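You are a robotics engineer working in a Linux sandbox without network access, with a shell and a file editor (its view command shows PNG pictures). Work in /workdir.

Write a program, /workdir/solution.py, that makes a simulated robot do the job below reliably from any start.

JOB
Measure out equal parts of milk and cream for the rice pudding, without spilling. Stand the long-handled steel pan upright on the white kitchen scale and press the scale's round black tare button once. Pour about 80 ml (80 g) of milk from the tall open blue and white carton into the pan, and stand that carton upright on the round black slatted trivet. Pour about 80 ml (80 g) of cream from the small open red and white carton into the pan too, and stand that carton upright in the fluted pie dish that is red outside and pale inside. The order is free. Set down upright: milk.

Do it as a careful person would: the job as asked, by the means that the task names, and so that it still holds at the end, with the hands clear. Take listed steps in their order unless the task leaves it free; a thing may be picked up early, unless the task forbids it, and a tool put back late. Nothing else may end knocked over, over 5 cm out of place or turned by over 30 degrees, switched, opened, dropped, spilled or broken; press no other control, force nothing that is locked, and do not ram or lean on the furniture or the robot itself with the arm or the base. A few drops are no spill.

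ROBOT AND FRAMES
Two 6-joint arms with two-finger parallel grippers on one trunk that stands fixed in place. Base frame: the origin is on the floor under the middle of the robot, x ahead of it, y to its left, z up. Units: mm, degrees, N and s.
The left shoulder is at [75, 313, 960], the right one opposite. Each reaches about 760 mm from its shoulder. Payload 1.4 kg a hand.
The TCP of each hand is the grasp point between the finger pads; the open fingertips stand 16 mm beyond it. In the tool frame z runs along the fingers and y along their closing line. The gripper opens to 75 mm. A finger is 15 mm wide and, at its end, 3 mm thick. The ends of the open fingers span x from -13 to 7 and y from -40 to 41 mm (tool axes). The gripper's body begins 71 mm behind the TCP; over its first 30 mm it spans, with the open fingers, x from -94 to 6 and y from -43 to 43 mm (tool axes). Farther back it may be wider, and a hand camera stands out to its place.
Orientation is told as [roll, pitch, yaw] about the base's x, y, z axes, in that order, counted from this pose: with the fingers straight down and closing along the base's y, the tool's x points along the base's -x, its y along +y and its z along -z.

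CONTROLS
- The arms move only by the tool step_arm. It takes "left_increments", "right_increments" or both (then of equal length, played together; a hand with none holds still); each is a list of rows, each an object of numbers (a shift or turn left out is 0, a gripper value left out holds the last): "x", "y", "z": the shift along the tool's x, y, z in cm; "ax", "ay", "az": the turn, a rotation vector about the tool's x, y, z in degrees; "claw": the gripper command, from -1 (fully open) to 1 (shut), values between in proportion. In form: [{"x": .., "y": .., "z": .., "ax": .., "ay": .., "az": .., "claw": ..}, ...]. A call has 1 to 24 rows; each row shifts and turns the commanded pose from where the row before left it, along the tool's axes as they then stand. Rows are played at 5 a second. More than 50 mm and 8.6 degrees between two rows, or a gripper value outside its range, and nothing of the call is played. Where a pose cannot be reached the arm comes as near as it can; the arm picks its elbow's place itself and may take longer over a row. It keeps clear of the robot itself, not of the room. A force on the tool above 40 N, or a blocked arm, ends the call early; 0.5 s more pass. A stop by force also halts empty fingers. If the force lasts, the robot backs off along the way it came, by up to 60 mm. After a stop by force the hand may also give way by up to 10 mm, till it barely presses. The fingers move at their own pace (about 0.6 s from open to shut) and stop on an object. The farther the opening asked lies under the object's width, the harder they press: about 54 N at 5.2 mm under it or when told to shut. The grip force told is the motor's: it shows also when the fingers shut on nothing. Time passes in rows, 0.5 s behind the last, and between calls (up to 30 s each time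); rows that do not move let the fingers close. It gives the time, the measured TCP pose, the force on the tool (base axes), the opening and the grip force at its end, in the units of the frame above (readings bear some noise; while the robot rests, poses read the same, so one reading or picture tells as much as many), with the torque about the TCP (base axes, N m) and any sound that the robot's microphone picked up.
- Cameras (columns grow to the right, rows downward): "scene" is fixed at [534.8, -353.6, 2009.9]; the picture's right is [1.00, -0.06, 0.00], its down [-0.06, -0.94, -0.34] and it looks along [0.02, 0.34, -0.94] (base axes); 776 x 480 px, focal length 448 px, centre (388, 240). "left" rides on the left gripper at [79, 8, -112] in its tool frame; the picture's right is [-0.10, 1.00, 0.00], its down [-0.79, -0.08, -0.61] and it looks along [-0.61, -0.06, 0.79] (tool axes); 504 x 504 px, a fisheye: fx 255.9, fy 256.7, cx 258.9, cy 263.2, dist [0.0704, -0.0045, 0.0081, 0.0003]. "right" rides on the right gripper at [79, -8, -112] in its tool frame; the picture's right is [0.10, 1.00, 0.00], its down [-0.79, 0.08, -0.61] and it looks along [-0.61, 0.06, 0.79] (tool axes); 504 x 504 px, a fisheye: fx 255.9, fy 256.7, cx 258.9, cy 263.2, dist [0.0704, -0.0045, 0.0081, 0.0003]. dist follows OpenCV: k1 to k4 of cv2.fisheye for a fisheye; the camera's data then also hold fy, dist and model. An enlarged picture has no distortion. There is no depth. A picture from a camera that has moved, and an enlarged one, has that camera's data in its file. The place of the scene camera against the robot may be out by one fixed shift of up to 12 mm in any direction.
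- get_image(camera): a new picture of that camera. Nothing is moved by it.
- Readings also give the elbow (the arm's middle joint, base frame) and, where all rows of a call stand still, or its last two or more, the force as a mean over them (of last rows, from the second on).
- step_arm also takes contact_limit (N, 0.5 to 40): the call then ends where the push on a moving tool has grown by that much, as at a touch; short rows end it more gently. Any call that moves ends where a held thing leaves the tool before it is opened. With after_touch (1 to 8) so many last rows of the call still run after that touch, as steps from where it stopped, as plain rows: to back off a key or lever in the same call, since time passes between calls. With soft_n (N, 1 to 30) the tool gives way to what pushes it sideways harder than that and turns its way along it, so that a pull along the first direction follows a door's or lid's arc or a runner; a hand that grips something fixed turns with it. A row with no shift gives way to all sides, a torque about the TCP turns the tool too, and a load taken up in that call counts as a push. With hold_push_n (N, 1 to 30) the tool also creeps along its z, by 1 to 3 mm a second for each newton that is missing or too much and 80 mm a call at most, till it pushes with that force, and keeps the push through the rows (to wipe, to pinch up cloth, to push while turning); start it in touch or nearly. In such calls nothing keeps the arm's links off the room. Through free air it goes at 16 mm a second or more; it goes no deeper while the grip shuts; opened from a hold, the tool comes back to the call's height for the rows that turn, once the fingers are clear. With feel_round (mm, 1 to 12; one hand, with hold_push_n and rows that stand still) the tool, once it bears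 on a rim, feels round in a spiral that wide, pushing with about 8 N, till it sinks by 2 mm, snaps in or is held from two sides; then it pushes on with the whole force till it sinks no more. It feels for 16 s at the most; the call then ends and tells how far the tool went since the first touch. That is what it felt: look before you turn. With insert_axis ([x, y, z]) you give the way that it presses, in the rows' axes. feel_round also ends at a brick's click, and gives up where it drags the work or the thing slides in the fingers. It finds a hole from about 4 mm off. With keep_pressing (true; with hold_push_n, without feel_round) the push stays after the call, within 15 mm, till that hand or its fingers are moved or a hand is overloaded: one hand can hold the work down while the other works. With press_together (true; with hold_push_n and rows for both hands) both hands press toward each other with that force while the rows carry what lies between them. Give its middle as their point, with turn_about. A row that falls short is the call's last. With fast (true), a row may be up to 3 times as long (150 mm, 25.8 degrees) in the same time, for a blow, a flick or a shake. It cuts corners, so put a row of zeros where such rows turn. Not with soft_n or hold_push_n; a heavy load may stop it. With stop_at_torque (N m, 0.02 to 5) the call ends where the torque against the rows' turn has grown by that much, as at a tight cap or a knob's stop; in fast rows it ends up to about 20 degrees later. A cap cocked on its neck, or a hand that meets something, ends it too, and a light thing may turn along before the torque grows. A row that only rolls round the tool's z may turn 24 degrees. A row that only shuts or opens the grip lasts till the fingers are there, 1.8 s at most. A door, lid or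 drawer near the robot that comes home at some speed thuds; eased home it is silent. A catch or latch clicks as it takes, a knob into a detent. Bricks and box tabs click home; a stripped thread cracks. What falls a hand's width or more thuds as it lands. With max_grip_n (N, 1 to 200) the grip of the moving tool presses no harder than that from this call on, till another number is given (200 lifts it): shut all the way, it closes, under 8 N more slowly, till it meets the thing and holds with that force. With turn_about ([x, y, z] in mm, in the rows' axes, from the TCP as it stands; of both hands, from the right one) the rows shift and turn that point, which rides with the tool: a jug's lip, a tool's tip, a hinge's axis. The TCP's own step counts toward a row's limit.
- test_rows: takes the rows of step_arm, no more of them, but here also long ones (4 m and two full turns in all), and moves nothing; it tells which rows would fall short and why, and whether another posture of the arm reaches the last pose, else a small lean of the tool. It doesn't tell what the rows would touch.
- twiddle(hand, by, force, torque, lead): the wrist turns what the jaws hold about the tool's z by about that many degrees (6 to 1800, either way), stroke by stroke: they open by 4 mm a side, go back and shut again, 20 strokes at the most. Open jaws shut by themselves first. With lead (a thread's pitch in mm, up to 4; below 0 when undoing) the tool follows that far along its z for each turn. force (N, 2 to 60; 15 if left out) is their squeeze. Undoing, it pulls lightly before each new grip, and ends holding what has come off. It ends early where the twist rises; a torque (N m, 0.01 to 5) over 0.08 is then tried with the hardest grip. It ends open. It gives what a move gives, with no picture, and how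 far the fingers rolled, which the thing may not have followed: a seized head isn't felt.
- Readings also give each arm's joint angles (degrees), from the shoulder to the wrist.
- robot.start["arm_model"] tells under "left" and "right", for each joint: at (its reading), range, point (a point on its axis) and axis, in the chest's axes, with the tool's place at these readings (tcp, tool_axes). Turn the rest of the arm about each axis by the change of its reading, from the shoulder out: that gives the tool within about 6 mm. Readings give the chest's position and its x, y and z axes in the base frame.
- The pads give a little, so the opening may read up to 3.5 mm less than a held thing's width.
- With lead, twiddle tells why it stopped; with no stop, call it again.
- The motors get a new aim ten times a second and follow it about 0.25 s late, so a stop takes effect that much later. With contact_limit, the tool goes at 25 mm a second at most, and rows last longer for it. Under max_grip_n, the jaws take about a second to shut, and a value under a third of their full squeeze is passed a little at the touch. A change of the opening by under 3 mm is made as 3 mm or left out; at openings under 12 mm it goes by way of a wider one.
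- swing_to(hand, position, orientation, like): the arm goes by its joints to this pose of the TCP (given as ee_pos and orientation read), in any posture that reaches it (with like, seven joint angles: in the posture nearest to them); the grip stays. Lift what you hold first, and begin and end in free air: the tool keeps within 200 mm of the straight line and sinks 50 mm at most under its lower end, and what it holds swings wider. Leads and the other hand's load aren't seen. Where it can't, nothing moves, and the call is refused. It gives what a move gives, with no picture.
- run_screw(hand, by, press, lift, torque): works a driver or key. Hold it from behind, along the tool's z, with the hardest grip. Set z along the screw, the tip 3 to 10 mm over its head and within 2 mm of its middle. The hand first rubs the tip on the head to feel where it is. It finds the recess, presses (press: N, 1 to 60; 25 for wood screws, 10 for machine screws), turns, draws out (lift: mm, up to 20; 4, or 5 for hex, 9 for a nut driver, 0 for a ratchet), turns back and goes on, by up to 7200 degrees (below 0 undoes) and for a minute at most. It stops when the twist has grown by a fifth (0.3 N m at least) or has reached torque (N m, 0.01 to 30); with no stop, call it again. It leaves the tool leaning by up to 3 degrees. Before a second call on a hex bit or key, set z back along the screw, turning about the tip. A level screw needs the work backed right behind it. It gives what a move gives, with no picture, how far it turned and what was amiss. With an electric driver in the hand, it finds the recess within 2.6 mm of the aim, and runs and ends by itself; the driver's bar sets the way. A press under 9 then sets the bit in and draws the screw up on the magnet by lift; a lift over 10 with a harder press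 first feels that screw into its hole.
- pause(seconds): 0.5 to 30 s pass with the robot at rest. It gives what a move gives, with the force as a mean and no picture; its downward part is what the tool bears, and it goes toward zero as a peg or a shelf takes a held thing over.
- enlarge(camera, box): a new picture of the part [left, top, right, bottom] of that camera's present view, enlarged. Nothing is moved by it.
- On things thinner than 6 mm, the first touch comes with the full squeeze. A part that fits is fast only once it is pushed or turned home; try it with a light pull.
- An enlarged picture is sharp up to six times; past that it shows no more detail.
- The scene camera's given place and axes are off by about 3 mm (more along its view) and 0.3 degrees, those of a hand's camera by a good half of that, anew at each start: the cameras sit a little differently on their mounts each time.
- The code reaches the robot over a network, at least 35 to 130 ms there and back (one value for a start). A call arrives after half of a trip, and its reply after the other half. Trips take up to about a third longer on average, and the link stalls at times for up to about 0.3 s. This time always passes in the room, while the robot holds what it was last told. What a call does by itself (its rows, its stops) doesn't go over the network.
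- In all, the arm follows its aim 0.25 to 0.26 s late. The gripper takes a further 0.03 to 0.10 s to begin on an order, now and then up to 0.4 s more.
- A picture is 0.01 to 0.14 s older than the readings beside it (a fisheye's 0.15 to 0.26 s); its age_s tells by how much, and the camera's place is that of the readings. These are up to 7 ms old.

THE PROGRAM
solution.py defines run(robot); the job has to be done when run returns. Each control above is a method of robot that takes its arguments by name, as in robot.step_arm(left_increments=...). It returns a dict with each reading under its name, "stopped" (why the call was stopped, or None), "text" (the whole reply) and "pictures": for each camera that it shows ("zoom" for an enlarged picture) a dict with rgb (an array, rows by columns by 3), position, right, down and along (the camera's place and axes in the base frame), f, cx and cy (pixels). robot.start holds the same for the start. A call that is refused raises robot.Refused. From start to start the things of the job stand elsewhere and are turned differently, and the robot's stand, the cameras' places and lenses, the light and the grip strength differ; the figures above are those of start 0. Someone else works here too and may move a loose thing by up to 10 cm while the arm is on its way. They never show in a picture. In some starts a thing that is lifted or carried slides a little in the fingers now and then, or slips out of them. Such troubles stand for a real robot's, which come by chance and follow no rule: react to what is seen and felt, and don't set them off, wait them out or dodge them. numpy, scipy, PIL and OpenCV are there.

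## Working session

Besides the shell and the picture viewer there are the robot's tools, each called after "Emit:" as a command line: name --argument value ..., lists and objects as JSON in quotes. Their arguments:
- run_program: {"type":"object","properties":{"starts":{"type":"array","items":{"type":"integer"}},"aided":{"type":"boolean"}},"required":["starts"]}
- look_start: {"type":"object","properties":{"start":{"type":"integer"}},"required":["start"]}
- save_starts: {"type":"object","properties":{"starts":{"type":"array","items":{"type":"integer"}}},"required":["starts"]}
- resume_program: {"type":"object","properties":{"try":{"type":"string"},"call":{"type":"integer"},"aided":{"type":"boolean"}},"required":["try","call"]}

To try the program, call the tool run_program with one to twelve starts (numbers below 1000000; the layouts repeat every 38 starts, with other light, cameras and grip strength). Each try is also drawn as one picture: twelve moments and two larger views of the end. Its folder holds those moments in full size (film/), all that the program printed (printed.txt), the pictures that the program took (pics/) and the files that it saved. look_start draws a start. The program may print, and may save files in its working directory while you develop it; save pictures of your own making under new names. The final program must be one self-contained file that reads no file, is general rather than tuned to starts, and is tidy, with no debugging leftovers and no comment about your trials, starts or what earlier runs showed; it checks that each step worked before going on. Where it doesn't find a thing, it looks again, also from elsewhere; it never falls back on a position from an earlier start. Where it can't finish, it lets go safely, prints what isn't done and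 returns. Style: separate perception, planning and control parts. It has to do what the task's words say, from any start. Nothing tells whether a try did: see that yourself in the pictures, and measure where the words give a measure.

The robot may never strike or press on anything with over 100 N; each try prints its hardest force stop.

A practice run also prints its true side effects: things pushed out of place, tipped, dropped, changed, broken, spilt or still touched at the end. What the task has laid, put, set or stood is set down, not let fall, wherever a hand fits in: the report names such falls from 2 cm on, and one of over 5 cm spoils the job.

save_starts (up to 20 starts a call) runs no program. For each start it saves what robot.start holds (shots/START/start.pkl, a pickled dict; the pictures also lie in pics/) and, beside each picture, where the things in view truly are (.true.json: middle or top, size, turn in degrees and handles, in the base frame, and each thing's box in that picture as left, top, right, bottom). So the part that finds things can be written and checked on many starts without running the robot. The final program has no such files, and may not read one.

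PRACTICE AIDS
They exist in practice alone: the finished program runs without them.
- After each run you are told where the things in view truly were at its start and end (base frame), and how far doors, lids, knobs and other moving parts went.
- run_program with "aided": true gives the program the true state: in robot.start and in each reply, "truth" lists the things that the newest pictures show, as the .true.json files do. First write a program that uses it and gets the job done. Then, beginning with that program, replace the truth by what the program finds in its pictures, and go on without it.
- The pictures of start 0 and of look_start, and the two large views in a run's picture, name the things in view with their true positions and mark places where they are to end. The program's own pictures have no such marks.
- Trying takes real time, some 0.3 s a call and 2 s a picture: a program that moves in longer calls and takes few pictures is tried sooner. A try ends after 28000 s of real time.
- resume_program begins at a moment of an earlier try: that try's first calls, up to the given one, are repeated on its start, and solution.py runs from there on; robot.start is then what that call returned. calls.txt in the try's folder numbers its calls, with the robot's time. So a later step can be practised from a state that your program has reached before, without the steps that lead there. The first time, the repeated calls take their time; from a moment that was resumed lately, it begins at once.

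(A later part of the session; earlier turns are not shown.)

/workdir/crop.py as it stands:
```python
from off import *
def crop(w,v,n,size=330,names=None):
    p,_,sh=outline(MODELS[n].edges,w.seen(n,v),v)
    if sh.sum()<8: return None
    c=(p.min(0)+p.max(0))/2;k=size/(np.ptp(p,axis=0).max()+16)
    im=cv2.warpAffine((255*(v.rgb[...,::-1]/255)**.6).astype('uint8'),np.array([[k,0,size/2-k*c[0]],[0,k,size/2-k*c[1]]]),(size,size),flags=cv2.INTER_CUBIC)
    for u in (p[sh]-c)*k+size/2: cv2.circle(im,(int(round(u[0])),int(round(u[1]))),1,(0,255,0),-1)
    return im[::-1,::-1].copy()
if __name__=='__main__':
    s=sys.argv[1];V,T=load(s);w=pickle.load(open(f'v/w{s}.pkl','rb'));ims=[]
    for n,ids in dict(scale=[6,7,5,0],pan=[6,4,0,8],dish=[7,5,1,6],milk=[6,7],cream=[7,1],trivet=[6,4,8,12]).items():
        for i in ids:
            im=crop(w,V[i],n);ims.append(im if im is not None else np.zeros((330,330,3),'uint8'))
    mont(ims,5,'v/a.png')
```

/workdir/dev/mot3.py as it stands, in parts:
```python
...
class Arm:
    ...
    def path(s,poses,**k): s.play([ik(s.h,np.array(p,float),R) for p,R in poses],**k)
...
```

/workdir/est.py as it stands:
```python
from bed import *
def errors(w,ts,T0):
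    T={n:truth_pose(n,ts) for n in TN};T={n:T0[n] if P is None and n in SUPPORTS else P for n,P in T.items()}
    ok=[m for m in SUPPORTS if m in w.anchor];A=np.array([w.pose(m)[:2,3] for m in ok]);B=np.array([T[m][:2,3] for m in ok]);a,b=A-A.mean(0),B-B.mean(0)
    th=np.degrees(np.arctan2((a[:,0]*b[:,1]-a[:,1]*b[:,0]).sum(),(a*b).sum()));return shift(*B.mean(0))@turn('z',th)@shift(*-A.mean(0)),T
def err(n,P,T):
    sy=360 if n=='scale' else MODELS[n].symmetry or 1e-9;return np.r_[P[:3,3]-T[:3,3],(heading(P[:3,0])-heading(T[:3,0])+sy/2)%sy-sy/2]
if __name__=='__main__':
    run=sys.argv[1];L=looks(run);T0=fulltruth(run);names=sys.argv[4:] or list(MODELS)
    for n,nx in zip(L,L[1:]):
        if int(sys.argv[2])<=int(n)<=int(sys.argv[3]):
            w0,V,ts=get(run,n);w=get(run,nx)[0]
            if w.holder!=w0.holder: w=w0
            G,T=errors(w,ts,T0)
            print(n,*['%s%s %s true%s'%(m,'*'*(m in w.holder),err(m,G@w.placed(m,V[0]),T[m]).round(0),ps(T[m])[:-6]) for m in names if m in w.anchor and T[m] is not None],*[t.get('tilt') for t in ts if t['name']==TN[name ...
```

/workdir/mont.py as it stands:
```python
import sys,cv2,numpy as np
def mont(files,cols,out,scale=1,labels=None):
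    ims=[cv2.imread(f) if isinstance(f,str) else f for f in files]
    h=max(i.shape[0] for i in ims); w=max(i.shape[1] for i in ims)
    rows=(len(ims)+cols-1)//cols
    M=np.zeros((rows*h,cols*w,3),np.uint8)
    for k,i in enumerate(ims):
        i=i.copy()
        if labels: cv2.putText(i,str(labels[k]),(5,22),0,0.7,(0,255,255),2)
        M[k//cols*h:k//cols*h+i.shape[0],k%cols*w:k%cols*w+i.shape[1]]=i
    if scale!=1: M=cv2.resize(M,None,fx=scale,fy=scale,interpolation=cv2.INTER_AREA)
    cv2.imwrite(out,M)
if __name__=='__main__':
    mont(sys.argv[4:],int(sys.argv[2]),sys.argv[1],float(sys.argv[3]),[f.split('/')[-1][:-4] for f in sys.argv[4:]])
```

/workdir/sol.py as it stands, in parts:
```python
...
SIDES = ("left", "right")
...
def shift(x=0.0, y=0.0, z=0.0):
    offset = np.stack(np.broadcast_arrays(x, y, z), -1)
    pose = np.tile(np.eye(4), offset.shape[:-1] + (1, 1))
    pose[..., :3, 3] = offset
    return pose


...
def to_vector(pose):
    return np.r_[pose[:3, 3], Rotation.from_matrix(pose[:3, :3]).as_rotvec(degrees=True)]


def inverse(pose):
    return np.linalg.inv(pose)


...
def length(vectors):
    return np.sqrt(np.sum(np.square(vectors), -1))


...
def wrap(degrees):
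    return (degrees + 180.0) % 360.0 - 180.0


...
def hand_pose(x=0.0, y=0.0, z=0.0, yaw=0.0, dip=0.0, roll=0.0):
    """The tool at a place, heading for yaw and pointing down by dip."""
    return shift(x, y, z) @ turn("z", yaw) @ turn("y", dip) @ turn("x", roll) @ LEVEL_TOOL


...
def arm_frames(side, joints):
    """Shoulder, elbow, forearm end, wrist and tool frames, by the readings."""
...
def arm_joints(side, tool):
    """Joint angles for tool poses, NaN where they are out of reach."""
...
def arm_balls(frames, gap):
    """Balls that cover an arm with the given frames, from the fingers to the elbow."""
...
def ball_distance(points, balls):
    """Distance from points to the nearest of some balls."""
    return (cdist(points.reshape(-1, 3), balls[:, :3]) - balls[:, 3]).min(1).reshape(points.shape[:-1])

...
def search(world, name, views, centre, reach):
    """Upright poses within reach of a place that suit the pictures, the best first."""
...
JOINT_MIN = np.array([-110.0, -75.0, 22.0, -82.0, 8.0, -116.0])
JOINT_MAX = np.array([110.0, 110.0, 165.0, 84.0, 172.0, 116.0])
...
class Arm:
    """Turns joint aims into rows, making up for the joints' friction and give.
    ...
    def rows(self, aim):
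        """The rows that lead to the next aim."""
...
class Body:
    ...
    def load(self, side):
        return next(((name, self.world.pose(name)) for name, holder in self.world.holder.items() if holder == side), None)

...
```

```bash
cd /workdir && cat dev/wrap.py; cat lk.py; cat bed.py; cat lg.sh; cat ed.py; ls runs
```

```text
"""dev wrapper: logs to log.txt, pickles looks and job snapshots"""
import sys,os,time,pickle,traceback,copy
sys.path.insert(0,'/workdir')
import numpy as np,cv2
import importlib
sol=importlib.import_module(os.environ.get('SOL','sol'))
from sol import *
from off import truth_pose,TN
np.set_printoptions(precision=1,suppress=True,linewidth=220)
S=type('S',(),dict(n=0,t=0,truth=[],f=None,job=None,k=0,fits=[]))()
def log(*a):
    print('%3d %5.1f'%(S.n,S.t),*a,file=S.f,flush=True)
class Rob:
    def __init__(s,r): s.r=r;s.start=r.start;s.Refused=r.Refused
    def __getattr__(s,k):
        f=getattr(s.r,k)
        def g(**kw):
            rep=f(**kw);S.n+=1;S.t=rep.get('time',S.t)
            if rep.get('truth') and k=='get_image': S.truth=rep['truth']+S.truth[:40]
            if rep.get('stopped'): log('STOPPED',rep['stopped'],rep['text'][:400])
            t=rep.get('text','')
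            for l in t.split('\n'):
                if 'sound' in l.lower() or 'heard' in l.lower(): log('SOUND',l[:200])
            S.last=rep
            return rep
        return g
def pack(v):
    d=dict(v.__dict__);d['_maps']={};d['rgb']=cv2.imencode('.png',v.rgb.astype('uint8'),[cv2.IMWRITE_PNG_COMPRESSION,1])[1];return d
def unpack(d):
    v=sol.View.__new__(sol.View);v.__dict__.update(d);v.rgb=cv2.imdecode(d['rgb'],1);return v
def wstate(w): return dict(mean=w.mean.copy(),covariance=w.covariance.copy(),anchor=dict(w.anchor),holder=dict(w.holder))
def unworld(d):
    w=sol.World();w.__dict__.update(copy.deepcopy(d));return w
def hook(obj,name,before=None,after=None):
    f=getattr(obj,name)
    def g(*a,**k):
        if before: before(*a,**k)
        r=f(*a,**k)
        if after: after(r,*a,**k)
        return r
    setattr(obj,name,g)
def ps(P): return '[%.0f %.0f %.0f|%.0f l%.1f]'%(*P[:3,3],heading(P[:3,0]),lean(P))
def hs(P): return '(%.0f %.0f %.0f|%.0f %.0f %.0f)'%tuple(hand_state(P))
def install():
    cv2.setNumThreads(1)
    os.makedirs('looks',exist_ok=True)
    J,B=sol.Job,sol.Body
    def views_after(r,b):
        S.views=r;S.vn=S.n
        pickle.dump(dict(w=wstate(b.world),v=[pack(v) for v in r],truth=S.truth,t=S.t),open('looks/%03d.pkl'%S.n,'wb'))
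    hook(B,'views',after=views_after)
    def cu(r,b,*a):
        if r is not None: pickle.dump(dict(w=wstate(b.world),v=[pack(r)],t=S.t),open('looks/%03dz.pkl'%S.n,'wb'))
    hook(B,'close_up',after=cu)
    hook(sol,'align',after=lambda r,w,n,v,*a:S.fits.append((n,r[1],r[2])))
    def printed(r,w,n,*a): S.fits.append(('PRINT',0,float(r)))
    hook(sol,'follow_print',after=printed)
    def fits():
        o='';last=None
        for n,c,s in S.fits:
            o+=(' %s %d:'%(n[:3],c) if n!=last else '/')+'%.0f'%(100*s);last=n
        S.fits=[];return o
    look=J.look
    def look2(j,*a,**k):
        w=j.world;S.fits=[];w0=w.copy();t0=time.process_time()
        try: return look(j,*a,**k)
        finally:
            o=''
            for n in w.anchor:
                if n not in w0.anchor: continue
                d=to_vector(inverse(w0.pose(n))@w.pose(n))
                if length(d[:3])>2 or length(d[3:] if MODELS[n].symmetry else d[3:5])>1.5: o+=' D%s%s'%(n[:3],d)
            for h in SIDES:
                q=j.body.arms[h].joints;d=w.tool(h,q)[:3,3]-w0.tool(h,q)[:3,3]
                if length(d)>1.5: o+=' D%s%s'%(h[0],d)
            for n,h in w.holder.items():
                P=w.tool(h,j.body.arms[h].joints)@w.pose(n);T=truth_pose(n,S.truth);t=[t for t in S.truth if t['name']==TN[n]]
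                o+=' held'+ps(P)+' F%.1f gap%.1f'%(j.body.arms[h].force,j.body.arms[h].gap)+(' true tilt %s'%t[0].get('tilt') if t else '')
            log('  look',fits(),o,'cpu%.1f'%(time.process_time()-t0))
    J.look=look2
    def snap(j):
        d={k:v for k,v in j.__dict__.items() if k not in('world','body')}
        pickle.dump(dict(job=d,w=wstate(j.world),arms=j.body.arms,mounts=j.body.mounts,lenses={h:pack(v) for h,v in j.body.lenses.items()}),open('looks/%03ds.pkl'%S.n,'wb'))
    hook(J,'step',before=snap)
    def surveyed(r,j):
        w=j.world;log('survey',fits())
        for h in SIDES: log(' ',h,w.part(h)[:9])
        log(' ',*[n+ps(w.pose(n))+(ps(truth_pose(n,S.truth)) if truth_pose(n,S.truth) is not None else '') for n in w.anchor])
    hook(J,'survey',after=surveyed)
    import fcntl,ctypes,gc
    def lock(*a): S.lock=open('/tmp/survey%d.lock'%(os.getpid()%2),'w');fcntl.flock(S.lock,fcntl.LOCK_EX)
    def unlock(*a): gc.collect();ctypes.CDLL('libc.so.6').malloc_trim(0);S.lock.close()
    hook(sol,'calibrate',before=lock);hook(J,'survey',after=unlock)
    for n in('take','tare','find','park','let_go'): hook(J,n,before=lambda j,*a,n=n,**k:log(n.upper(),*[x for x in a if isinstance(x,str)]))
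    hook(J,'find',after=lambda r,j,*a:log('  found',fits()))
    hook(J,'leave',before=lambda j,n,s,p:log('LEAVE',n,s,ps(p())))
    hook(J,'pour',before=lambda j,n,w,l,*a:log('POUR',n,w,l))
    hook(J,'weigh',after=lambda r,j,*a:log('  weigh',r))
    hook(sol,'route',after=lambda r,room,*a:log('  route',room.side,*['(%.0f %.0f %.0f|%.0f %.0f %.0f)'%tuple(x) for x in r]))
    hook(sol,'plan_grip',after=lambda r,*a:log('  grip %.1f'%r[0],r[1],hs(r[2]) if r[1] else ''))
    for n in('plan_pour','plan_stand','plan_spot'): pass
    hook(B,'set_gap',after=lambda r,b,h,g,*a,**k:log('  gap',h,g,b.arms[h].gap) if g==0 else None)
    def trimmed(r,b,h,*a,**k):
        A=b.arms[h];log('  trim',h,'off',b.world.tool(h,A.joints)[:3,3]-b.tool(h)[:3,3],'bias',A.bias,'F%.1f'%A.force)
    hook(B,'trim',after=trimmed)
    def borne(r,b,h,*a,**k):
        A=b.arms[h];log('  bear',h,'off',b.world.tool(h,A.joints)[:3,3]-b.tool(h)[:3,3],'F%.1f'%A.force)
    hook(B,'bear',after=borne)
    hook(sol.Doser,'step',after=lambda r,d,t,*a:log('    tilt %.1f g %s rate %.1f step %.2f'%(t,d.grams,d.rate,r)))
    oi=sol.Setback.__init__
    def init(s,*a): log('!!!',type(s).__name__,*a);Exception.__init__(s,*a)
    sol.Setback.__init__=init
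    hook(J,'__init__',after=lambda r,j,*a:setattr(S,'job',j))
def run(robot,resume=None):
    S.f=open('log.txt','w');install();t0=time.process_time()
    r=Rob(robot)
    if resume:
        d=pickle.load(open(resume,'rb'));S.n=int(resume.split('/')[-1][:3])
        def init(j,robot):
            j.world=unworld(d['w']);j.__dict__.update(d['job']);b=j.body=sol.Body.__new__(sol.Body)
            b.robot,b.world,b.time,b.arms,b.mounts=robot,j.world,0,d['arms'],d['mounts'];b.lenses={h:unpack(v) for h,v in d['lenses'].items()};S.job=j
        sol.Job.__init__=init;sol.Job.survey=lambda j:None
    try: sol.run(r)
    except Exception:
        log(traceback.format_exc());print(traceback.format_exc()[-600:])
    log('END cpu %.0f'%(time.process_time()-t0),S.job.poured)
"""look at recorded looks"""
import sys;sys.path.insert(0,'/workdir/dev')
from wrap import *
from off import draw
from crop import crop
from mont import mont
import glob
def get(run,n):
    f=glob.glob(f'/workdir/runs/{run}/looks/{n}.pkl')[0];d=pickle.load(open(f,'rb'))
    return unworld(d['w']),[unpack(v) for v in d['v']],d.get('truth')
def looks(run): return sorted(f.split('/')[-1][:-4] for f in glob.glob(f'/workdir/runs/{run}/looks/???.pkl'))
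if __name__=='__main__':
    run=sys.argv[1];ims=[]
    for a in sys.argv[2:]:
        n,*rest=a.split(':');w,V,T=get(run,n)
        for v in V:
            if rest and rest[0] and v.side[0] not in rest[0]: continue
            if len(rest)>1:
                im=crop(w,v,rest[1],400)
                if im is None: continue
            else: im=draw(w,v,list(w.anchor))[::-1,::-1].copy()
            cv2.putText(im,n+v.side[0],(5,20),0,.6,(0,255,255),2);ims.append(im)
    mont(ims,min(len(ims),3),'v/a.png')
"""offline test bed: recorded surveys"""
from lk import *
import off
RUNS=['015_start%d'%s for s in (0,1,3,4,7,9,16,17,25,27,30,36)]+['014_start13']
def fulltruth(run):
    ts=[]
    for n in looks(run):
        ts+=pickle.load(open(f'runs/{run}/looks/{n}.pkl','rb'))['truth']
        T={n:truth_pose(n,ts) for n in TN}
        if all(P is not None for P in T.values()): break
    return T
def survey(run):
    return sum([get(run,n)[1] for n in looks(run)[:7]],[]),fulltruth(run)
#!/bin/bash
# lg.sh run from to : brief log
awk -v a=${2:-0} -v b=${3:-9999} '$1>=a && $1<=b' /workdir/runs/$1/log.txt | grep -v -e '  tilt ' -e ' gap left\| gap right' | sed -e 's/ cpu[0-9.]*$//' -e 's/  */ /g' -e 's/\. / /g' -e 's/\[ /[/g' -e 's/ -\?0 -\?0 -\?0 \?\]/]/g' | cut -c1-${W:-230}
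def sub(p,*pairs):
    p='/workdir/src/'+p;s=open(p).read()
    for a,b in zip(pairs[::2],pairs[1::2]):
        if isinstance(a,tuple): a=s[s.index(a[0]):s.index(a[1],s.index(a[0])) if a[1] else None]
        assert s.count(a)==1,(p,a,s.count(a));s=s.replace(a,b)
    open(p,'w').write(s)
003_start0
004_start13
004_start2
004_start7
004_start9
005_start0
005_start13
006_start13
007_start13
008_start13
009_start13
010_start13
011_start13
012_start13
013_start0
013_start17
013_start25
013_start27
013_start29
013_start36
013_start4
013_start7
014_start13
015_start0
015_start1
015_start16
015_start17
015_start25
015_start27
015_start3
015_start30
015_start36
015_start4
015_start7
015_start9
```

```bash
cd /workdir && W=260 ./lg.sh 015_start27 50 110; sed -n 60,100p runs/015_start27/calls.txt | cut -c1-200; ls runs/015_start27/looks | head -50; cat devsol.py
```

```text
 52 74.2 look sca 137:108 dis 70:113 mil 124:104 cre 57:100 pan 113:87 tri 23:101 
 59 82.3 bear left off [0.8 0.8 0.3] F3.8
 63 87.5 trim left off [-0.4 -0 -0.3] bias [0 0.1 -0.2 0.5 0.1 -0.1] F3.9
 66 88.5 look sca 137:108 dis 70:113 mil 105:102 cre 57:98 pan 70:107 tri 23:100 Dpan[-4.1 0 -1 -1.3 0.6 0 ] held[351 246 943|89 l1.4] F3.9 gap8.3 true tilt 2
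 66 88.5 PARK right
 66 88.5 LEAVE pan scale [531 -20 918|0 l0.1]
 66 88.5 route left (378 193 1005|29 27 11) (348 -68 1012|11 27 12) (327 -109 1052|4 27 12) (341 -146 1009|1 27 11) (478 -49 1009|-59 27 12)
 70 96.3 look sca 82:95 dis 105:111 mil 28:30/41/44 cre 121:99 pan 81:109 tri 8:78 Dl[0.6 0.1 -2.3] held[339 -9 949|71 l0.5] F3.9 gap8.3 true tilt 1
 74 100.2 look sca 63:105 dis 109:111 mil 22:53/26/26/26/26 cre 117:93 pan 97:113 tri 4:116 Dpan[2.3 -4.7 -0.4 -2.2 -0.9 -1.3] held[331 -50 990|63 l2.8] F3.9 gap7.6 true tilt 3
 78 104.2 look sca 22:88 dis 94:112 mil 42:45/25 cre 111:94 pan 80:111 tri 0:0 held[348 -90 947|60 l3.4] F3.9 gap7.6 true tilt 4
 82 107.2 look sca 22:86 dis 95:112 mil 41:42/19 cre 111:94 pan 79:117 tri 0:0 held[348 -90 947|60 l3.3] F3.9 gap7.6 true tilt 4
 85 111.2 trim left off [-156 -104.8 55 ] bias [-4 -4 4 -4 -4 -4.] F90.5
 88 112.3 look sca 26:0 held[329 -85 998|62 l7.7] F90.5 gap7.6 true tilt 8
 88 112.3 Traceback (most recent call last):
 88 112.3 END cpu 30 {}
60 84.5 s step_arm
61 85.5 s step_arm
62 86.5 s step_arm
63 87.5 s step_arm
64 88.5 s pause
65 88.6 s get_image
66 88.7 s get_image
67 95.2 s step_arm
68 96.3 s pause
69 96.4 s get_image
70 96.5 s get_image
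71 99.1 s step_arm
72 100.2 s pause
73 100.3 s get_image
74 100.4 s get_image
75 103.2 s step_arm
76 104.2 s pause
77 104.3 s get_image
78 104.4 s get_image
79 106.1 s step_arm
80 107.2 s pause
81 107.2 s get_image
82 107.3 s get_image
83 109.4 s step_arm
84 110.4 s step_arm
85 111.2 s step_arm
86 112.3 s pause
87 112.3 s get_image
88 112.5 s get_image
007.pkl
011.pkl
015.pkl
019.pkl
023.pkl
027.pkl
031.pkl
031s.pkl
036.pkl
040.pkl
046.pkl
052.pkl
058.pkl
066.pkl
066s.pkl
070.pkl
074.pkl
078.pkl
082.pkl
088.pkl
import sys; sys.path.insert(0,'/workdir/dev')
import wrap
def run(robot): wrap.run(robot)
```

```bash
cd /workdir && cp sol.py dev/sol015.py && cat > solution.py <<'EOF'
import sys,os; sys.path.insert(0,'/workdir/dev')
import wrap
class Done(BaseException): pass
def run(robot):
    class R:
        start=robot.start;Refused=robot.Refused;n=0
        def __getattr__(s,k):
            f=getattr(robot,k)
            def g(**kw):
                if k=='step_arm':
                    R.n+=1
                    if R.n>5: raise Done
                    t=robot.test_rows(**kw)
                    open('texts.txt','a').write('TEST '+t['text'][:900]+'\n')
                r=f(**kw)
                if k=='step_arm': open('texts.txt','a').write(str({a:len(b) for a,b in kw.items()})+' '+r['text'][:1500]+'\n\n')
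                return r
            return g
    try: wrap.run(R(),resume='/workdir/runs/015_start27/looks/066s.pkl')
    except Done: pass
EOF
```

```text
(no output)
```

Emit:
resume_program --try "015_start27" --call 66 --aided true

```text
start 27: the program ran to its end; ended at 109 s after 22 calls; force stops 0; side effects: milk pan is still touched; picture: runs/016_start27/film.png
truly, at the start (base frame, mm): milk pan middle [362.0, 325.0, 949.0], turned 90.0 degrees; kitchen scale pan top [538.0, -20.0, 918.0], turned -90.0 degrees; kitchen scale tare button middle [434.0, -75.0, 919.0], slid to -0.0 (shut 0.0, open 2.0); milk carton middle [499.0, 179.0, 1016.0], turned -171.0 degrees; trivet middle [565.0, 330.0, 909.0], turned -90.0 degrees; heavy cream carton middle [413.0, -225.0, 966.0], turned -26.0 degrees; pie dish middle [637.0, -312.0, 922.0], turned 0.0 degrees; slow cooker dial middle [653.0, 350.0, 943.0], turned to 0.0 degrees (shut 0.0, open 180.0); cinnamon sugar jar middle [644.0, 470.0, 981.0], turned -90.0 degrees; lid middle [400.0, 650.0, 905.0], turned -90.0 degrees; kitchen scale middle [520.0, -20.0, 909.0], turned -90.0 degrees; dish cupboard drawer middle [546.0, -276.0, 779.0], slid to -0.0 (shut 0.0, open 465.0); salt shaker middle [616.0, 606.0, 935.0], turned -90.0 degrees
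truly, at the end (base frame, mm): milk pan middle [385.0, -24.0, 993.0], turned 63.0 degrees; kitchen scale pan top [538.0, -20.0, 918.0], turned -90.0 degrees; milk carton middle [499.0, 179.0, 1016.0], turned -171.0 degrees; trivet middle [565.0, 330.0, 909.0], turned -90.0 degrees; heavy cream carton middle [413.0, -225.0, 966.0], turned -26.0 degrees; pie dish middle [637.0, -312.0, 922.0], turned 0.0 degrees; kitchen scale middle [520.0, -20.0, 909.0], turned -90.0 degrees; dish cupboard drawer middle [546.0, -276.0, 779.0], slid to -0.0 (shut 0.0, open 465.0)
truly, parts that move: kitchen scale tare button slides from 0 (shut) to 2 (open) mm: -0 at the start, -0 to -0 on the way, -0 at the end; slow cooker dial turns from 0 (shut) to 180 (open) degrees: 0 at the start, 0 to 0 on the way, 0 at the end; dish cupboard drawer slides from 0 (shut) to 465 (open) mm: -0 at the start, -0 to -0 on the way, -0 at the end
```

```bash
cd /workdir && cut -c1-700 runs/016_start27/texts.txt | grep -v -e '^right' -e '^chest' -e '^$'
```

```text
TEST every row is in reach
{'left_increments': 18} time: 94.6
left_ee_pos: [344.3, -81.7, 1019.9]
left_orientation: [5.6, -64.1, 2.7]
left_wrist_force: [-0.3, -0.5, -3.0]
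left_ft_torque: [-0.35, -0.04, 0.01]
left_finger_gap: 8.3
left_grasp_force: 57.0
left_joint angles: [69.0, 29.9, 0.0, 71.4, 55.2, 151.7, 61.0]
left_elbow: [114.1, 158.0, 1188.9]
left joints allow a turn about the tool's z of: [180.0, -60.0]
head pan, tilt: [12.7, 43.1]
TEST every row is in reach
{'left_increments': 5} time: 98.6
left_ee_pos: [322.6, -122.0, 1064.5]
left_orientation: [4.4, -64.9, -2.4]
left_wrist_force: [-0.1, 8.8, -7.2]
left_ft_torque: [-0.45, 0.01, 0.01]
left_finger_gap: 7.6
left_grasp_force: 57.8
left_joint angles: [73.1, 34.4, 0.0, 55.0, 62.4, 151.3, 56.6]
left_elbow: [108.9, 138.1, 1177.9]
left joints allow a turn about the tool's z of: [180.0, -60.0]
head pan, tilt: [12.7, 43.1]
TEST every row is in reach
{'left_increments': 5} time: 102.2
left_ee_pos: [336.3, -157.5, 1026.0]
left_orientation: [2.8, -64.9, -3.9]
left_wrist_force: [-1.9, 10.5, -6.8]
left_ft_torque: [-0.37, -0.01, 0.07]
left_finger_gap: 7.6
left_grasp_force: 57.2
left_joint angles: [72.5, 39.3, 0.0, 56.9, 49.7, 149.2, 50.5]
left_elbow: [116.0, 122.0, 1164.0]
left joints allow a turn about the tool's z of: [170.0, -70.0]
head pan, tilt: [12.7, 43.1]
TEST left hand would fall short: row 1 (row 1: the arm would meet the other arm; short by 8.0 mm and 1.0 degrees; another posture of the arm reaches the last pose)
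{'left_increments': 19} time: 105.3
left_ee_pos: [336.4, -157.5, 1026.3]
left_orientation: [2.7, -64.9, -3.9]
left_wrist_force: [-1.8, 7.6, -7.0]
left_ft_torque: [-0.4, 0.05, 0.06]
left_finger_gap: 7.6
left_grasp_force: 56.6
left_joint angles: [72.4, 39.3, 0.0, 56.9, 49.7, 149.2, 50.5]
left_elbow: [116.0, 122.0, 1164.0]
left hand out of reach, approached as far as the arm can: row 1 (row 1: the arm would meet the other arm; short by 8.0 mm and 1.0 degrees)
left joints allow a turn about the tool's z of: [170.0, -70.0]
head pan, tilt: [12.7, 43.1]
TEST every row is in reach
{'left_increments': 3} time: 109.1
left_ee_pos: [331.1, -162.4, 1023.0]
left_orientation: [2.8, -63.5, -3.6]
left_wrist_force: [0.5, 4.8, -5.4]
left_ft_torque: [-0.37, 0.1, 0.01]
left_finger_gap: 7.6
left_grasp_force: 57.3
left_joint angles: [72.9, 42.0, 0.0, 51.9, 54.8, 148.5, 53.1]
left_elbow: [117.9, 111.9, 1156.0]
left joints allow a turn about the tool's z of: [170.0, -60.0]
head pan, tilt: [12.7, 43.1]
```

```bash
cd /workdir && cat > solution.py <<'EOF'
import sys,os,pickle; sys.path.insert(0,'/workdir')
import numpy as np
from sol import *
def run(robot):
    rng=np.random.default_rng(1);out=[]
    A={s:Arm(s,robot.start) for s in SIDES}
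    d=pickle.load(open('/workdir/runs/015_start27/looks/066s.pkl','rb'))
    cmd=d['arms']['left'].command;cmdr=d['arms']['right'].command
    qr=A['right'].joints
    NB=arm_balls(arm_frames('right',qr),75.)
    n=0
    while n<70:
        # approach the right arm from a free pose in small steps
        tgt=NB[rng.integers(len(NB)),:3]
        st=np.r_[tgt+rng.normal(0,70,3),rng.uniform(-80,20),rng.uniform(0,60),rng.uniform(-60,60)]
        u=np.array([rng.normal(0,.6),1,rng.normal(0,.6)]);u/=length(u)
        ds=np.arange(400,-50,-7.)
        T=shift(*(ds[:,None]*u).T)@hand_pose(*st)
        q=arm_joints('left',T)
        ok=((q>JOINT_MIN)&(q<JOINT_MAX)).all(1)
        B=arm_balls(arm_frames('left',np.nan_to_num(q)),8.)
        c=(ball_distance(B[...,:3],NB)-B[...,3]).min(1)
        k=np.flatnonzero(c<120)
        if not len(k) or k[0]+24>len(ds) or not ok[k[0]:k[0]+24].all() or c[k[0]:k[0]+24].min()>5 or k[0]==0: continue
        k=k[0];rows=[];p=cmd
        for t in T[k:k+24]:
            s=to_vector(inverse(p)@t);p=t
            rows.append(dict(zip(("x","y","z","ax","ay","az"),map(float,(*s[:3]/10,*s[3:])))))
        try: t=robot.test_rows(left_increments=rows)['text']
        except robot.Refused as e: t='REF '+str(e)
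        out.append((q[k:k+24],qr,c[k:k+24],t));n+=1
    pickle.dump(out,open('probe.pkl','wb'))
EOF
```

```text
(no output)
```

Emit:
resume_program --try "015_start27" --call 66

```text
start 27: the program ran to its end; ended at 97 s after 70 calls; force stops 0; side effects: milk pan is still touched; picture: runs/017_start27/film.png
truly, at the start (base frame, mm): milk pan middle [362.0, 325.0, 949.0], turned 90.0 degrees; kitchen scale pan top [538.0, -20.0, 918.0], turned -90.0 degrees; kitchen scale tare button middle [434.0, -75.0, 919.0], slid to -0.0 (shut 0.0, open 2.0); milk carton middle [499.0, 179.0, 1016.0], turned -171.0 degrees; trivet middle [565.0, 330.0, 909.0], turned -90.0 degrees; heavy cream carton middle [413.0, -225.0, 966.0], turned -26.0 degrees; pie dish middle [637.0, -312.0, 922.0], turned 0.0 degrees; slow cooker dial middle [653.0, 350.0, 943.0], turned to 0.0 degrees (shut 0.0, open 180.0); cinnamon sugar jar middle [644.0, 470.0, 981.0], turned -90.0 degrees; lid middle [400.0, 650.0, 905.0], turned -90.0 degrees; kitchen scale middle [520.0, -20.0, 909.0], turned -90.0 degrees; dish cupboard drawer middle [546.0, -276.0, 779.0], slid to -0.0 (shut 0.0, open 465.0); salt shaker middle [616.0, 606.0, 935.0], turned -90.0 degrees
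truly, at the end (base frame, mm): milk pan middle [355.0, 320.0, 990.0], turned 93.0 degrees; kitchen scale pan top [538.0, -20.0, 918.0], turned -90.0 degrees; kitchen scale tare button middle [434.0, -75.0, 919.0], slid to -0.0 (shut 0.0, open 2.0); milk carton middle [499.0, 179.0, 1016.0], turned -171.0 degrees; trivet middle [565.0, 330.0, 909.0], turned -90.0 degrees; heavy cream carton middle [413.0, -225.0, 966.0], turned -26.0 degrees; pie dish middle [637.0, -312.0, 922.0], turned 0.0 degrees; kitchen scale middle [520.0, -20.0, 909.0], turned -90.0 degrees; slow cooker dial middle [653.0, 350.0, 943.0], turned to 0.0 degrees (shut 0.0, open 180.0); cinnamon sugar jar middle [644.0, 470.0, 981.0], turned -90.0 degrees; wooden spoon middle [752.0, 410.0, 1042.0], turned -5.0 degrees; slow cooker middle [799.0, 350.0, 983.0], turned -90.0 degrees; stoneware crock middle [800.0, 350.0, 1008.0], turned -90.0 degrees
truly, parts that move: kitchen scale tare button slides from 0 (shut) to 2 (open) mm: -0 at the start, -0 to -0 on the way, -0 at the end; slow cooker dial turns from 0 (shut) to 180 (open) degrees: 0 at the start, 0 to 0 on the way, 0 at the end; dish cupboard drawer slides from 0 (shut) to 465 (open) mm: -0 at the start, -0 to -0 on the way, -0 at the end
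```

```bash
cd /workdir && cat > t1.py <<'EOF'
import pickle,re,numpy as np
from sol import *
np.set_printoptions(precision=0,suppress=True,linewidth=200)
O=pickle.load(open('runs/017_start27/probe.pkl','rb'))
print(O[0][3][:400]);print(O[1][3][:400])
R=[]
for q,qr,c,t in O:
    m=re.search(r'row (\d+): the arm would meet the other',t)
    if not m: print('--',c.min().round(),t[:100]);continue
    k=int(m.group(1))-1
    NB=arm_balls(arm_frames('right',qr),75.);B=arm_balls(arm_frames('left',q[k]),8.)
    D=cdist(B[:,:3],NB[:,:3])-B[:,3:]-NB[:,3];i,j=np.unravel_index(D.argmin(),D.shape)
    R.append((round(c[k]),k,i,j))
print(sorted(R))
d=pickle.load(open('runs/015_start27/looks/078.pkl','rb'))
import sys;sys.path.insert(0,'dev')
B=arm_balls(arm_frames('left',np.array([72.5,39.3,56.9,49.7,149.2,50.5])),8.);D=cdist(B[:,:3],NB[:,:3])-B[:,3:]-NB[:,3];print(D.min(),np.unravel_index(D.argmin(),D.shape),d['w']['mean'][[6,7,8,21,22,23]],qr)
EOF
python t1.py
```

```text
every row is in reach
every row is in reach
-- -21.0 every row is in reach
-- -14.0 every row is in reach
-- -1.0 every row is in reach
-- -12.0 every row is in reach
-- 1.0 every row is in reach
-- -36.0 left hand would fall short: row 1, 2, 3, 4, 5, 6, 7, 8, 9, 10, 11, 12, 13, 14, 15, 16, 17, 18, 19, 2
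-- -12.0 every row is in reach
-- 2.0 every row is in reach
-- -1.0 every row is in reach
-- -36.0 left hand would fall short: row 1, 2, 3, 4, 5, 6, 7, 8, 9, 10, 11, 12, 13, 14, 15, 16, 17, 18, 19, 2
-- -15.0 every row is in reach
-- 4.0 every row is in reach
-- -7.0 every row is in reach
-- -21.0 every row is in reach
-- -8.0 every row is in reach
-- -15.0 every row is in reach
-- -4.0 every row is in reach
-- -7.0 every row is in reach
-- -14.0 every row is in reach
-- -14.0 every row is in reach
-- -7.0 every row is in reach
-- 3.0 every row is in reach
-- -20.0 every row is in reach
-- -18.0 every row is in reach
-- 5.0 every row is in reach
-- -2.0 every row is in reach
-- -20.0 every row is in reach
-- -10.0 every row is in reach
-- -12.0 every row is in reach
-- -14.0 every row is in reach
-- -14.0 every row is in reach
-- -8.0 every row is in reach
-- -6.0 every row is in reach
-- -16.0 every row is in reach
-- -12.0 every row is in reach
-- -14.0 every row is in reach
-- -8.0 every row is in reach
-- -9.0 every row is in reach
-- -20.0 every row is in reach
-- -10.0 every row is in reach
-- -16.0 every row is in reach
-- 1.0 every row is in reach
-- -17.0 every row is in reach
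-- -4.0 left hand would fall short: row 1, 2, 3, 4, 5, 6, 7, 8, 20, 21, 22, 23, 24 (row 1: the arm would mee
-- -4.0 every row is in reach
-- -4.0 every row is in reach
-- -5.0 every row is in reach
-- -7.0 every row is in reach
-- -21.0 every row is in reach
-- -5.0 every row is in reach
-- -14.0 every row is in reach
-- -17.0 every row is in reach
-- -14.0 every row is in reach
-- 5.0 every row is in reach
-- -12.0 every row is in reach
-- -3.0 every row is in reach
-- -19.0 every row is in reach
-- -11.0 every row is in reach
-- -8.0 every row is in reach
-- -9.0 every row is in reach
-- 1.0 every row is in reach
-- -2.0 every row is in reach
-- -12.0 every row is in reach
-- 4.0 every row is in reach
-- 1.0 every row is in reach
-- -4.0 every row is in reach
-- -17.0 every row is in reach
-- -21.0 every row is in reach
[(-17, 23, np.int64(30), np.int64(34)), (14, 17, np.int64(47), np.int64(0))]
27.954082241270555 (np.int64(32), np.int64(0)) [  9.   0.  -1. -11.  -1.   5.] [ 10. -18.  76.  80.  90.  -0.]
```

```bash
cd /workdir && grep -e '^right_\(ee\|wrist\|joint a\)' runs/016_start27/texts.txt; python - <<'EOF'
import pickle
O=pickle.load(open('runs/017_start27/probe.pkl','rb'))
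for q,qr,c,t in O:
    if 'short' in t: print(c.round()[::3],t[:600],'\n')
EOF
```

```text
right_ee_pos: [300.8, -257.5, 1183.4]
right_wrist_force: [-1.0, 0.1, -1.1]
right_joint angles: [10.4, -17.5, 0.0, 75.8, 80.0, 90.4, -0.4]
right_ee_pos: [300.7, -257.5, 1183.4]
right_wrist_force: [0.1, -0.8, -1.4]
right_joint angles: [10.4, -17.5, 0.0, 75.7, 80.0, 90.4, -0.4]
right_ee_pos: [300.7, -257.5, 1183.4]
right_wrist_force: [0.2, -0.3, -1.8]
right_joint angles: [10.4, -17.5, 0.0, 75.7, 80.0, 90.4, -0.4]
right_ee_pos: [300.7, -257.5, 1183.5]
right_wrist_force: [0.1, -0.2, -0.5]
right_joint angles: [10.4, -17.5, 0.0, 75.7, 80.0, 90.4, -0.4]
right_ee_pos: [300.7, -257.5, 1183.5]
right_wrist_force: [0.1, 0.4, -0.2]
right_joint angles: [10.4, -17.5, 0.0, 75.7, 80.0, 90.4, -0.4]
[120.  99.  78.  57.  37.  16.  -4. -24.] left hand would fall short: row 1, 2, 3, 4, 5, 6, 7, 8, 9, 10, 11, 12, 13, 14, 15, 16, 17, 18, 19, 20, 21, 22, 23, 24 (row 1: the arm would meet the robot's body; short by 112.0 mm and 17.0 degrees; no clear posture reaches the last pose from here) 

[114.  94.  73.  52.  32.  12.  -8. -26.] left hand would fall short: row 1, 2, 3, 4, 5, 6, 7, 8, 9, 10, 11, 12, 13, 14, 15, 16, 17, 18, 19, 20, 21, 22, 23, 24 (row 1: the arm would meet the robot's body; short by 65.0 mm and 17.0 degrees; no clear posture reaches the last pose from here) 

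[119. 107.  90.  74.  58.  42.  27.   9.] left hand would fall short: row 1, 2, 3, 4, 5, 6, 7, 8, 20, 21, 22, 23, 24 (row 1: the arm would meet the robot's body; short by 58.0 mm and 8.0 degrees; no clear posture reaches the last pose from here; it does with the tool turned by [-7.0, -9.0, -9.0] degrees about the base axes) 

[115.  95.  76.  57.  36.  16.  -4. -18.] left hand would fall short: row 24 (row 24: the arm would meet the other arm; short by 6.0 mm and 0.0 degrees; no clear posture reaches the last pose from here; it does with the tool turned by [-13.0, -8.0, -2.0] degrees about the base axes) 

[116.  96.  77.  58.  40.  23.   9.  -0.] left hand would fall short: row 18, 19, 20, 21, 22, 23, 24 (row 18: the arm would meet the other arm; short by 8.0 mm and 0.0 degrees; no clear posture reaches the last pose from here; it does with the tool turned by [-4.0, -14.0, 5.0] degrees about the base axes) 
```

```bash
cd /workdir && python lk.py 015_start27 078 && ls runs/016_start27/film | head -20
```

```text
00_0s.png
01_6s.png
02_19s.png
03_25s.png
04_32s.png
05_62s.png
06_68s.png
07_80s.png
08_85s.png
09_95s.png
10_105s.png
11_109s.png
```

View /workdir/runs/016_start27/film.png

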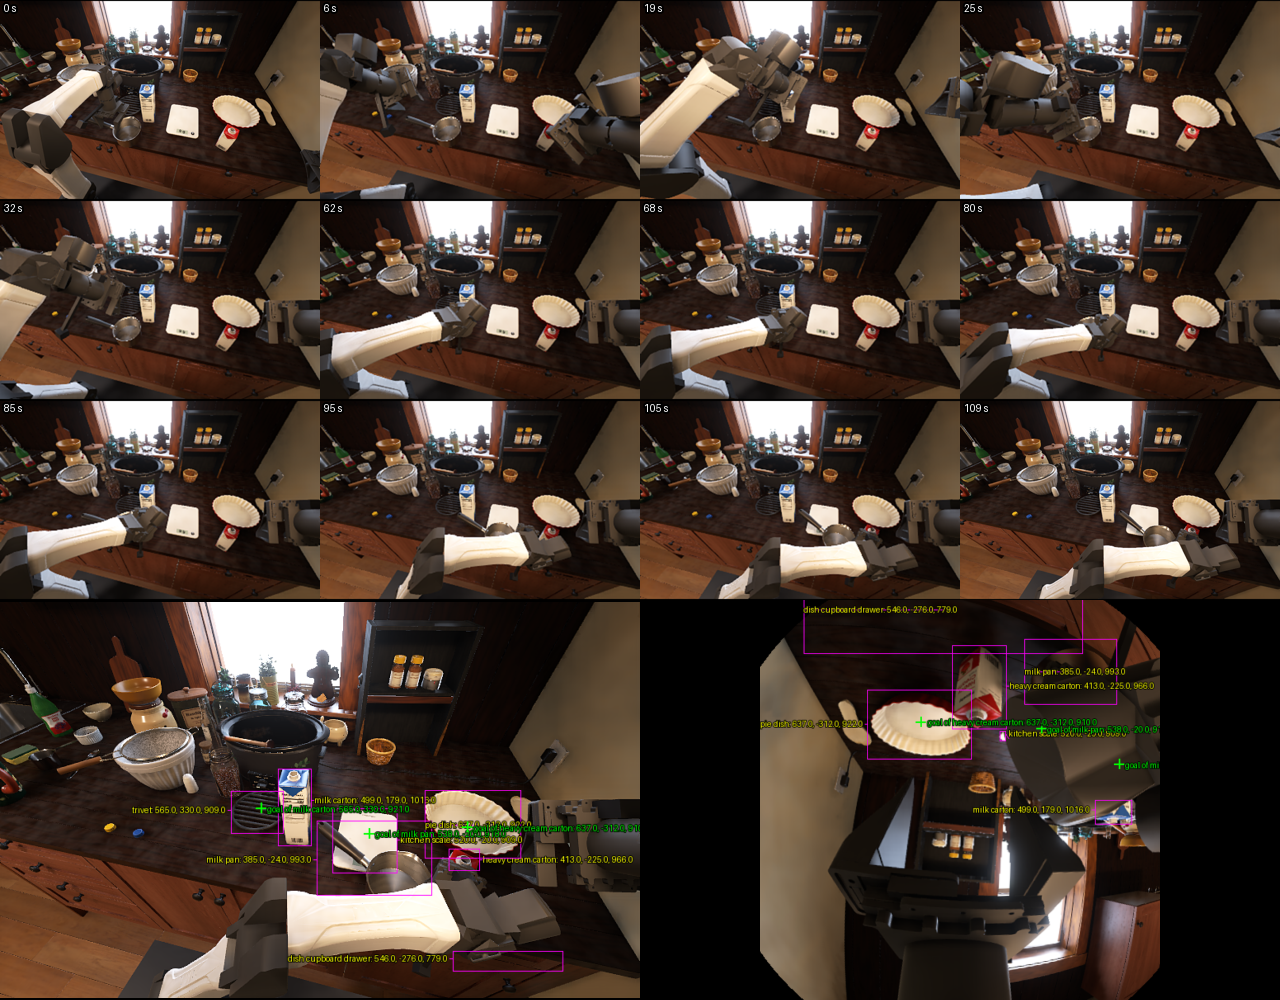

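```bash
cd /workdir && W=250 ./lg.sh 015_start3 140 190 | grep -v weigh; echo; W=250 ./lg.sh 015_start3 275 325 | grep -v weigh; python est.py 015_start3 150 320 milk
```

```text
142 175.8 look sca 96:113 dis 64:114 mil 140:99 cre 59:109 pan 135:104 tri 76:84 
145 180.2 trim left off [0.6 -1.2 1.3] bias [0.1 -0.2 0.1 0.2 -0 0 ] F0.0
148 181.2 look sca 97:113 dis 64:114 mil 106:92 cre 59:109 pan 115:114 tri 80:105 
151 184.7 trim left off [0.1 -0 1.2] bias [0.1 -0.2 -0.3 0.4 -0 0 ] F0.0
154 185.7 look sca 97:113 dis 64:114 mil 113:97 cre 59:109 pan 116:118 tri 84:98 
161 194.1 bear left off [1.7 -1.3 4.3] F2.0
165 199.2 trim left off [-0.4 1 -1.3] bias [0.1 -0.1 0.4 0.2 0.2 -0.3] F2.7
168 200.2 look PRI 0:100 sca 80:111 dis 64:114 cre 59:109 pan 117:106 tri 59:106 held[566 69 941|18 l0.4] F2.7 gap65.1 true tilt 1
168 200.2 POUR milk [264 60 66.] 130.0
168 200.2 route right (290 -266 1181|7 50 -6) (372 -221 1204|23 40 -0)
172 203.9 look PRI 0:100 sca 97:110 dis 82:111 cre 16:114 pan 133:111 tri 64:100 held[566 69 941|18 l0.3] F2.7 gap65.1 true tilt 1
173 203.9 route left (563 66 1075|18 6 0) (542 69 1085|-36 6 0)
177 209.6 look PRI 0:100 sca 97:111 dis 82:110 cre 16:114 pan 131:115 tri 49:124 held[547 66 957|-36 l0.8] F2.7 gap65.1 true tilt 1
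180 216.4 trim left off [-0.2 0.1 -1.8] bias [0.1 0.1 -0.3 0.5 0.2 -0.2] F1.8
183 217.5 look PRI 0:100 sca 148:108 dis 85:110 cre 66:105 pan 169:124 tri 45:124 held[553 140 978|-27 l48.4] F1.8 gap65.1 true tilt 49

287 277.3 trim left off [-0.2 -0.4 -1.6] bias [0.1 -0.1 -0.3 0.5 -0 -0.1] F1.3
290 278.4 look PRI 0:100 sca 97:112 dis 83:111 cre 15:114 pan 131:122 tri 49:117 Dmil[3.2 0 -4.8 0 -1.1 0 ] held[547 65 946|-36 l0.9] F1.3 gap64.8 true tilt 1
290 278.4 LEAVE milk trivet [565 285 918|36 l0.1]
290 278.4 route left (542 69 1085|-36 6 -0) (562 283 1085|36 7 0)
294 282.8 look PRI 0:100 sca 97:110 dis 83:110 cre 15:114 pan 119:124 tri 42:122 held[556 177 946|-0 l0.3] F1.3 gap64.8 true tilt 0
298 287.1 look PRI 0:100 sca 97:109 dis 83:110 cre 15:114 pan 97:129 tri 51:120 held[567 284 949|36 l0.2] F1.3 gap64.8 true tilt 1
301 290.7 trim left off [-0.5 0.2 -1.6] bias [0.1 -0.5 -0 0.6 -0 -0.1] F1.1
304 291.7 look PRI 0:100 sca 97:108 dis 83:111 cre 15:114 pan 97:128 tri 50:114 Dmil[0.1 0 -6.2] held[563 286 929|36 l0.8] F1.1 gap64.8 true tilt 1
307 296.7 bear left off [0 1 3.7] F-0.3
313 303.6 look sca 97:107 dis 83:110 mil 133:88 cre 15:114 pan 97:128 tri 104:98 Ddis[0.7 2 0] Dmil[-4 -2.9 -0 0 0 -5.5] Dtri[-0.9 1.8 0] Dl[0.6 -0.1 1.9]
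313 303.6 TAKE cream
313 303.6 grip 15.6 right (-4 0 86|0 30 0)
313 303.6 PARK left
313 303.6 route left (496 236 1073|36 7 -1) (293 257 1178|-12 51 -1)
317 309.2 !!! Setback the milk has been moved
317 309.2 look sca 114:108 dis 86:110 mil 156:71/103/102/93/96 cre 15:114 pan 144:114 tri 159:86 Dmil[-1.9 -0.3 0.1 0 0 -10.9]
317 309.2 TAKE cream
317 309.2 grip 15.7 right (-4 0 86|0 30 0)
317 309.2 PARK left
317 309.2 route left (394 246 1125|12 29 -1) (292 257 1177|-13 51 -1)
321 315.4 look sca 164:109 dis 121:111 mil 121:103 cre 56:106 pan 164:115 tri 130:87 
321 315.4 route right (372 -221 1205|23 40 -0) (380 -247 1099|17 30 -0)
325 320.0 look sca 145:107 dis 117:112 mil 125:97 cre 81:100 pan 153:108 tri 127:80/87 Dcre[-1.9 -1.3 0.1 0 0 -0.1]
154 milk [-3. -2.  0. -1.] true[573 73 900|-71 0
160 milk* [-5. -1.  1. -0.] true[574 71 900|-71 1
168 milk* [-4. -0.  2. -0.] true[573 73 940|-71 1
172 milk* [-4. -0.  2. -0.] true[573 73 940|-71 1
177 milk* [-1.  0.  3.  0.] true[552 69 954|-125 1
183 milk* [ 3. 84. 38. 20.] true[552 58 941|-136 49
290 milk* [-2. -2.  3.  1.] true[553 69 944|-126 1
294 milk* [-5.  0.  0.  1.] true[563 179 946|-90 0
298 milk* [-7. -2.  1.  0.] true[573 288 948|-54 1
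304 milk* [-9. -2.  9.  1.] true[571 290 928|-54 1
313 milk [-2. -2. -0. 11.] true[569 283 918|-70 0
317 milk [-3. -3. -0.  0.] true[569 283 918|-70 0
```

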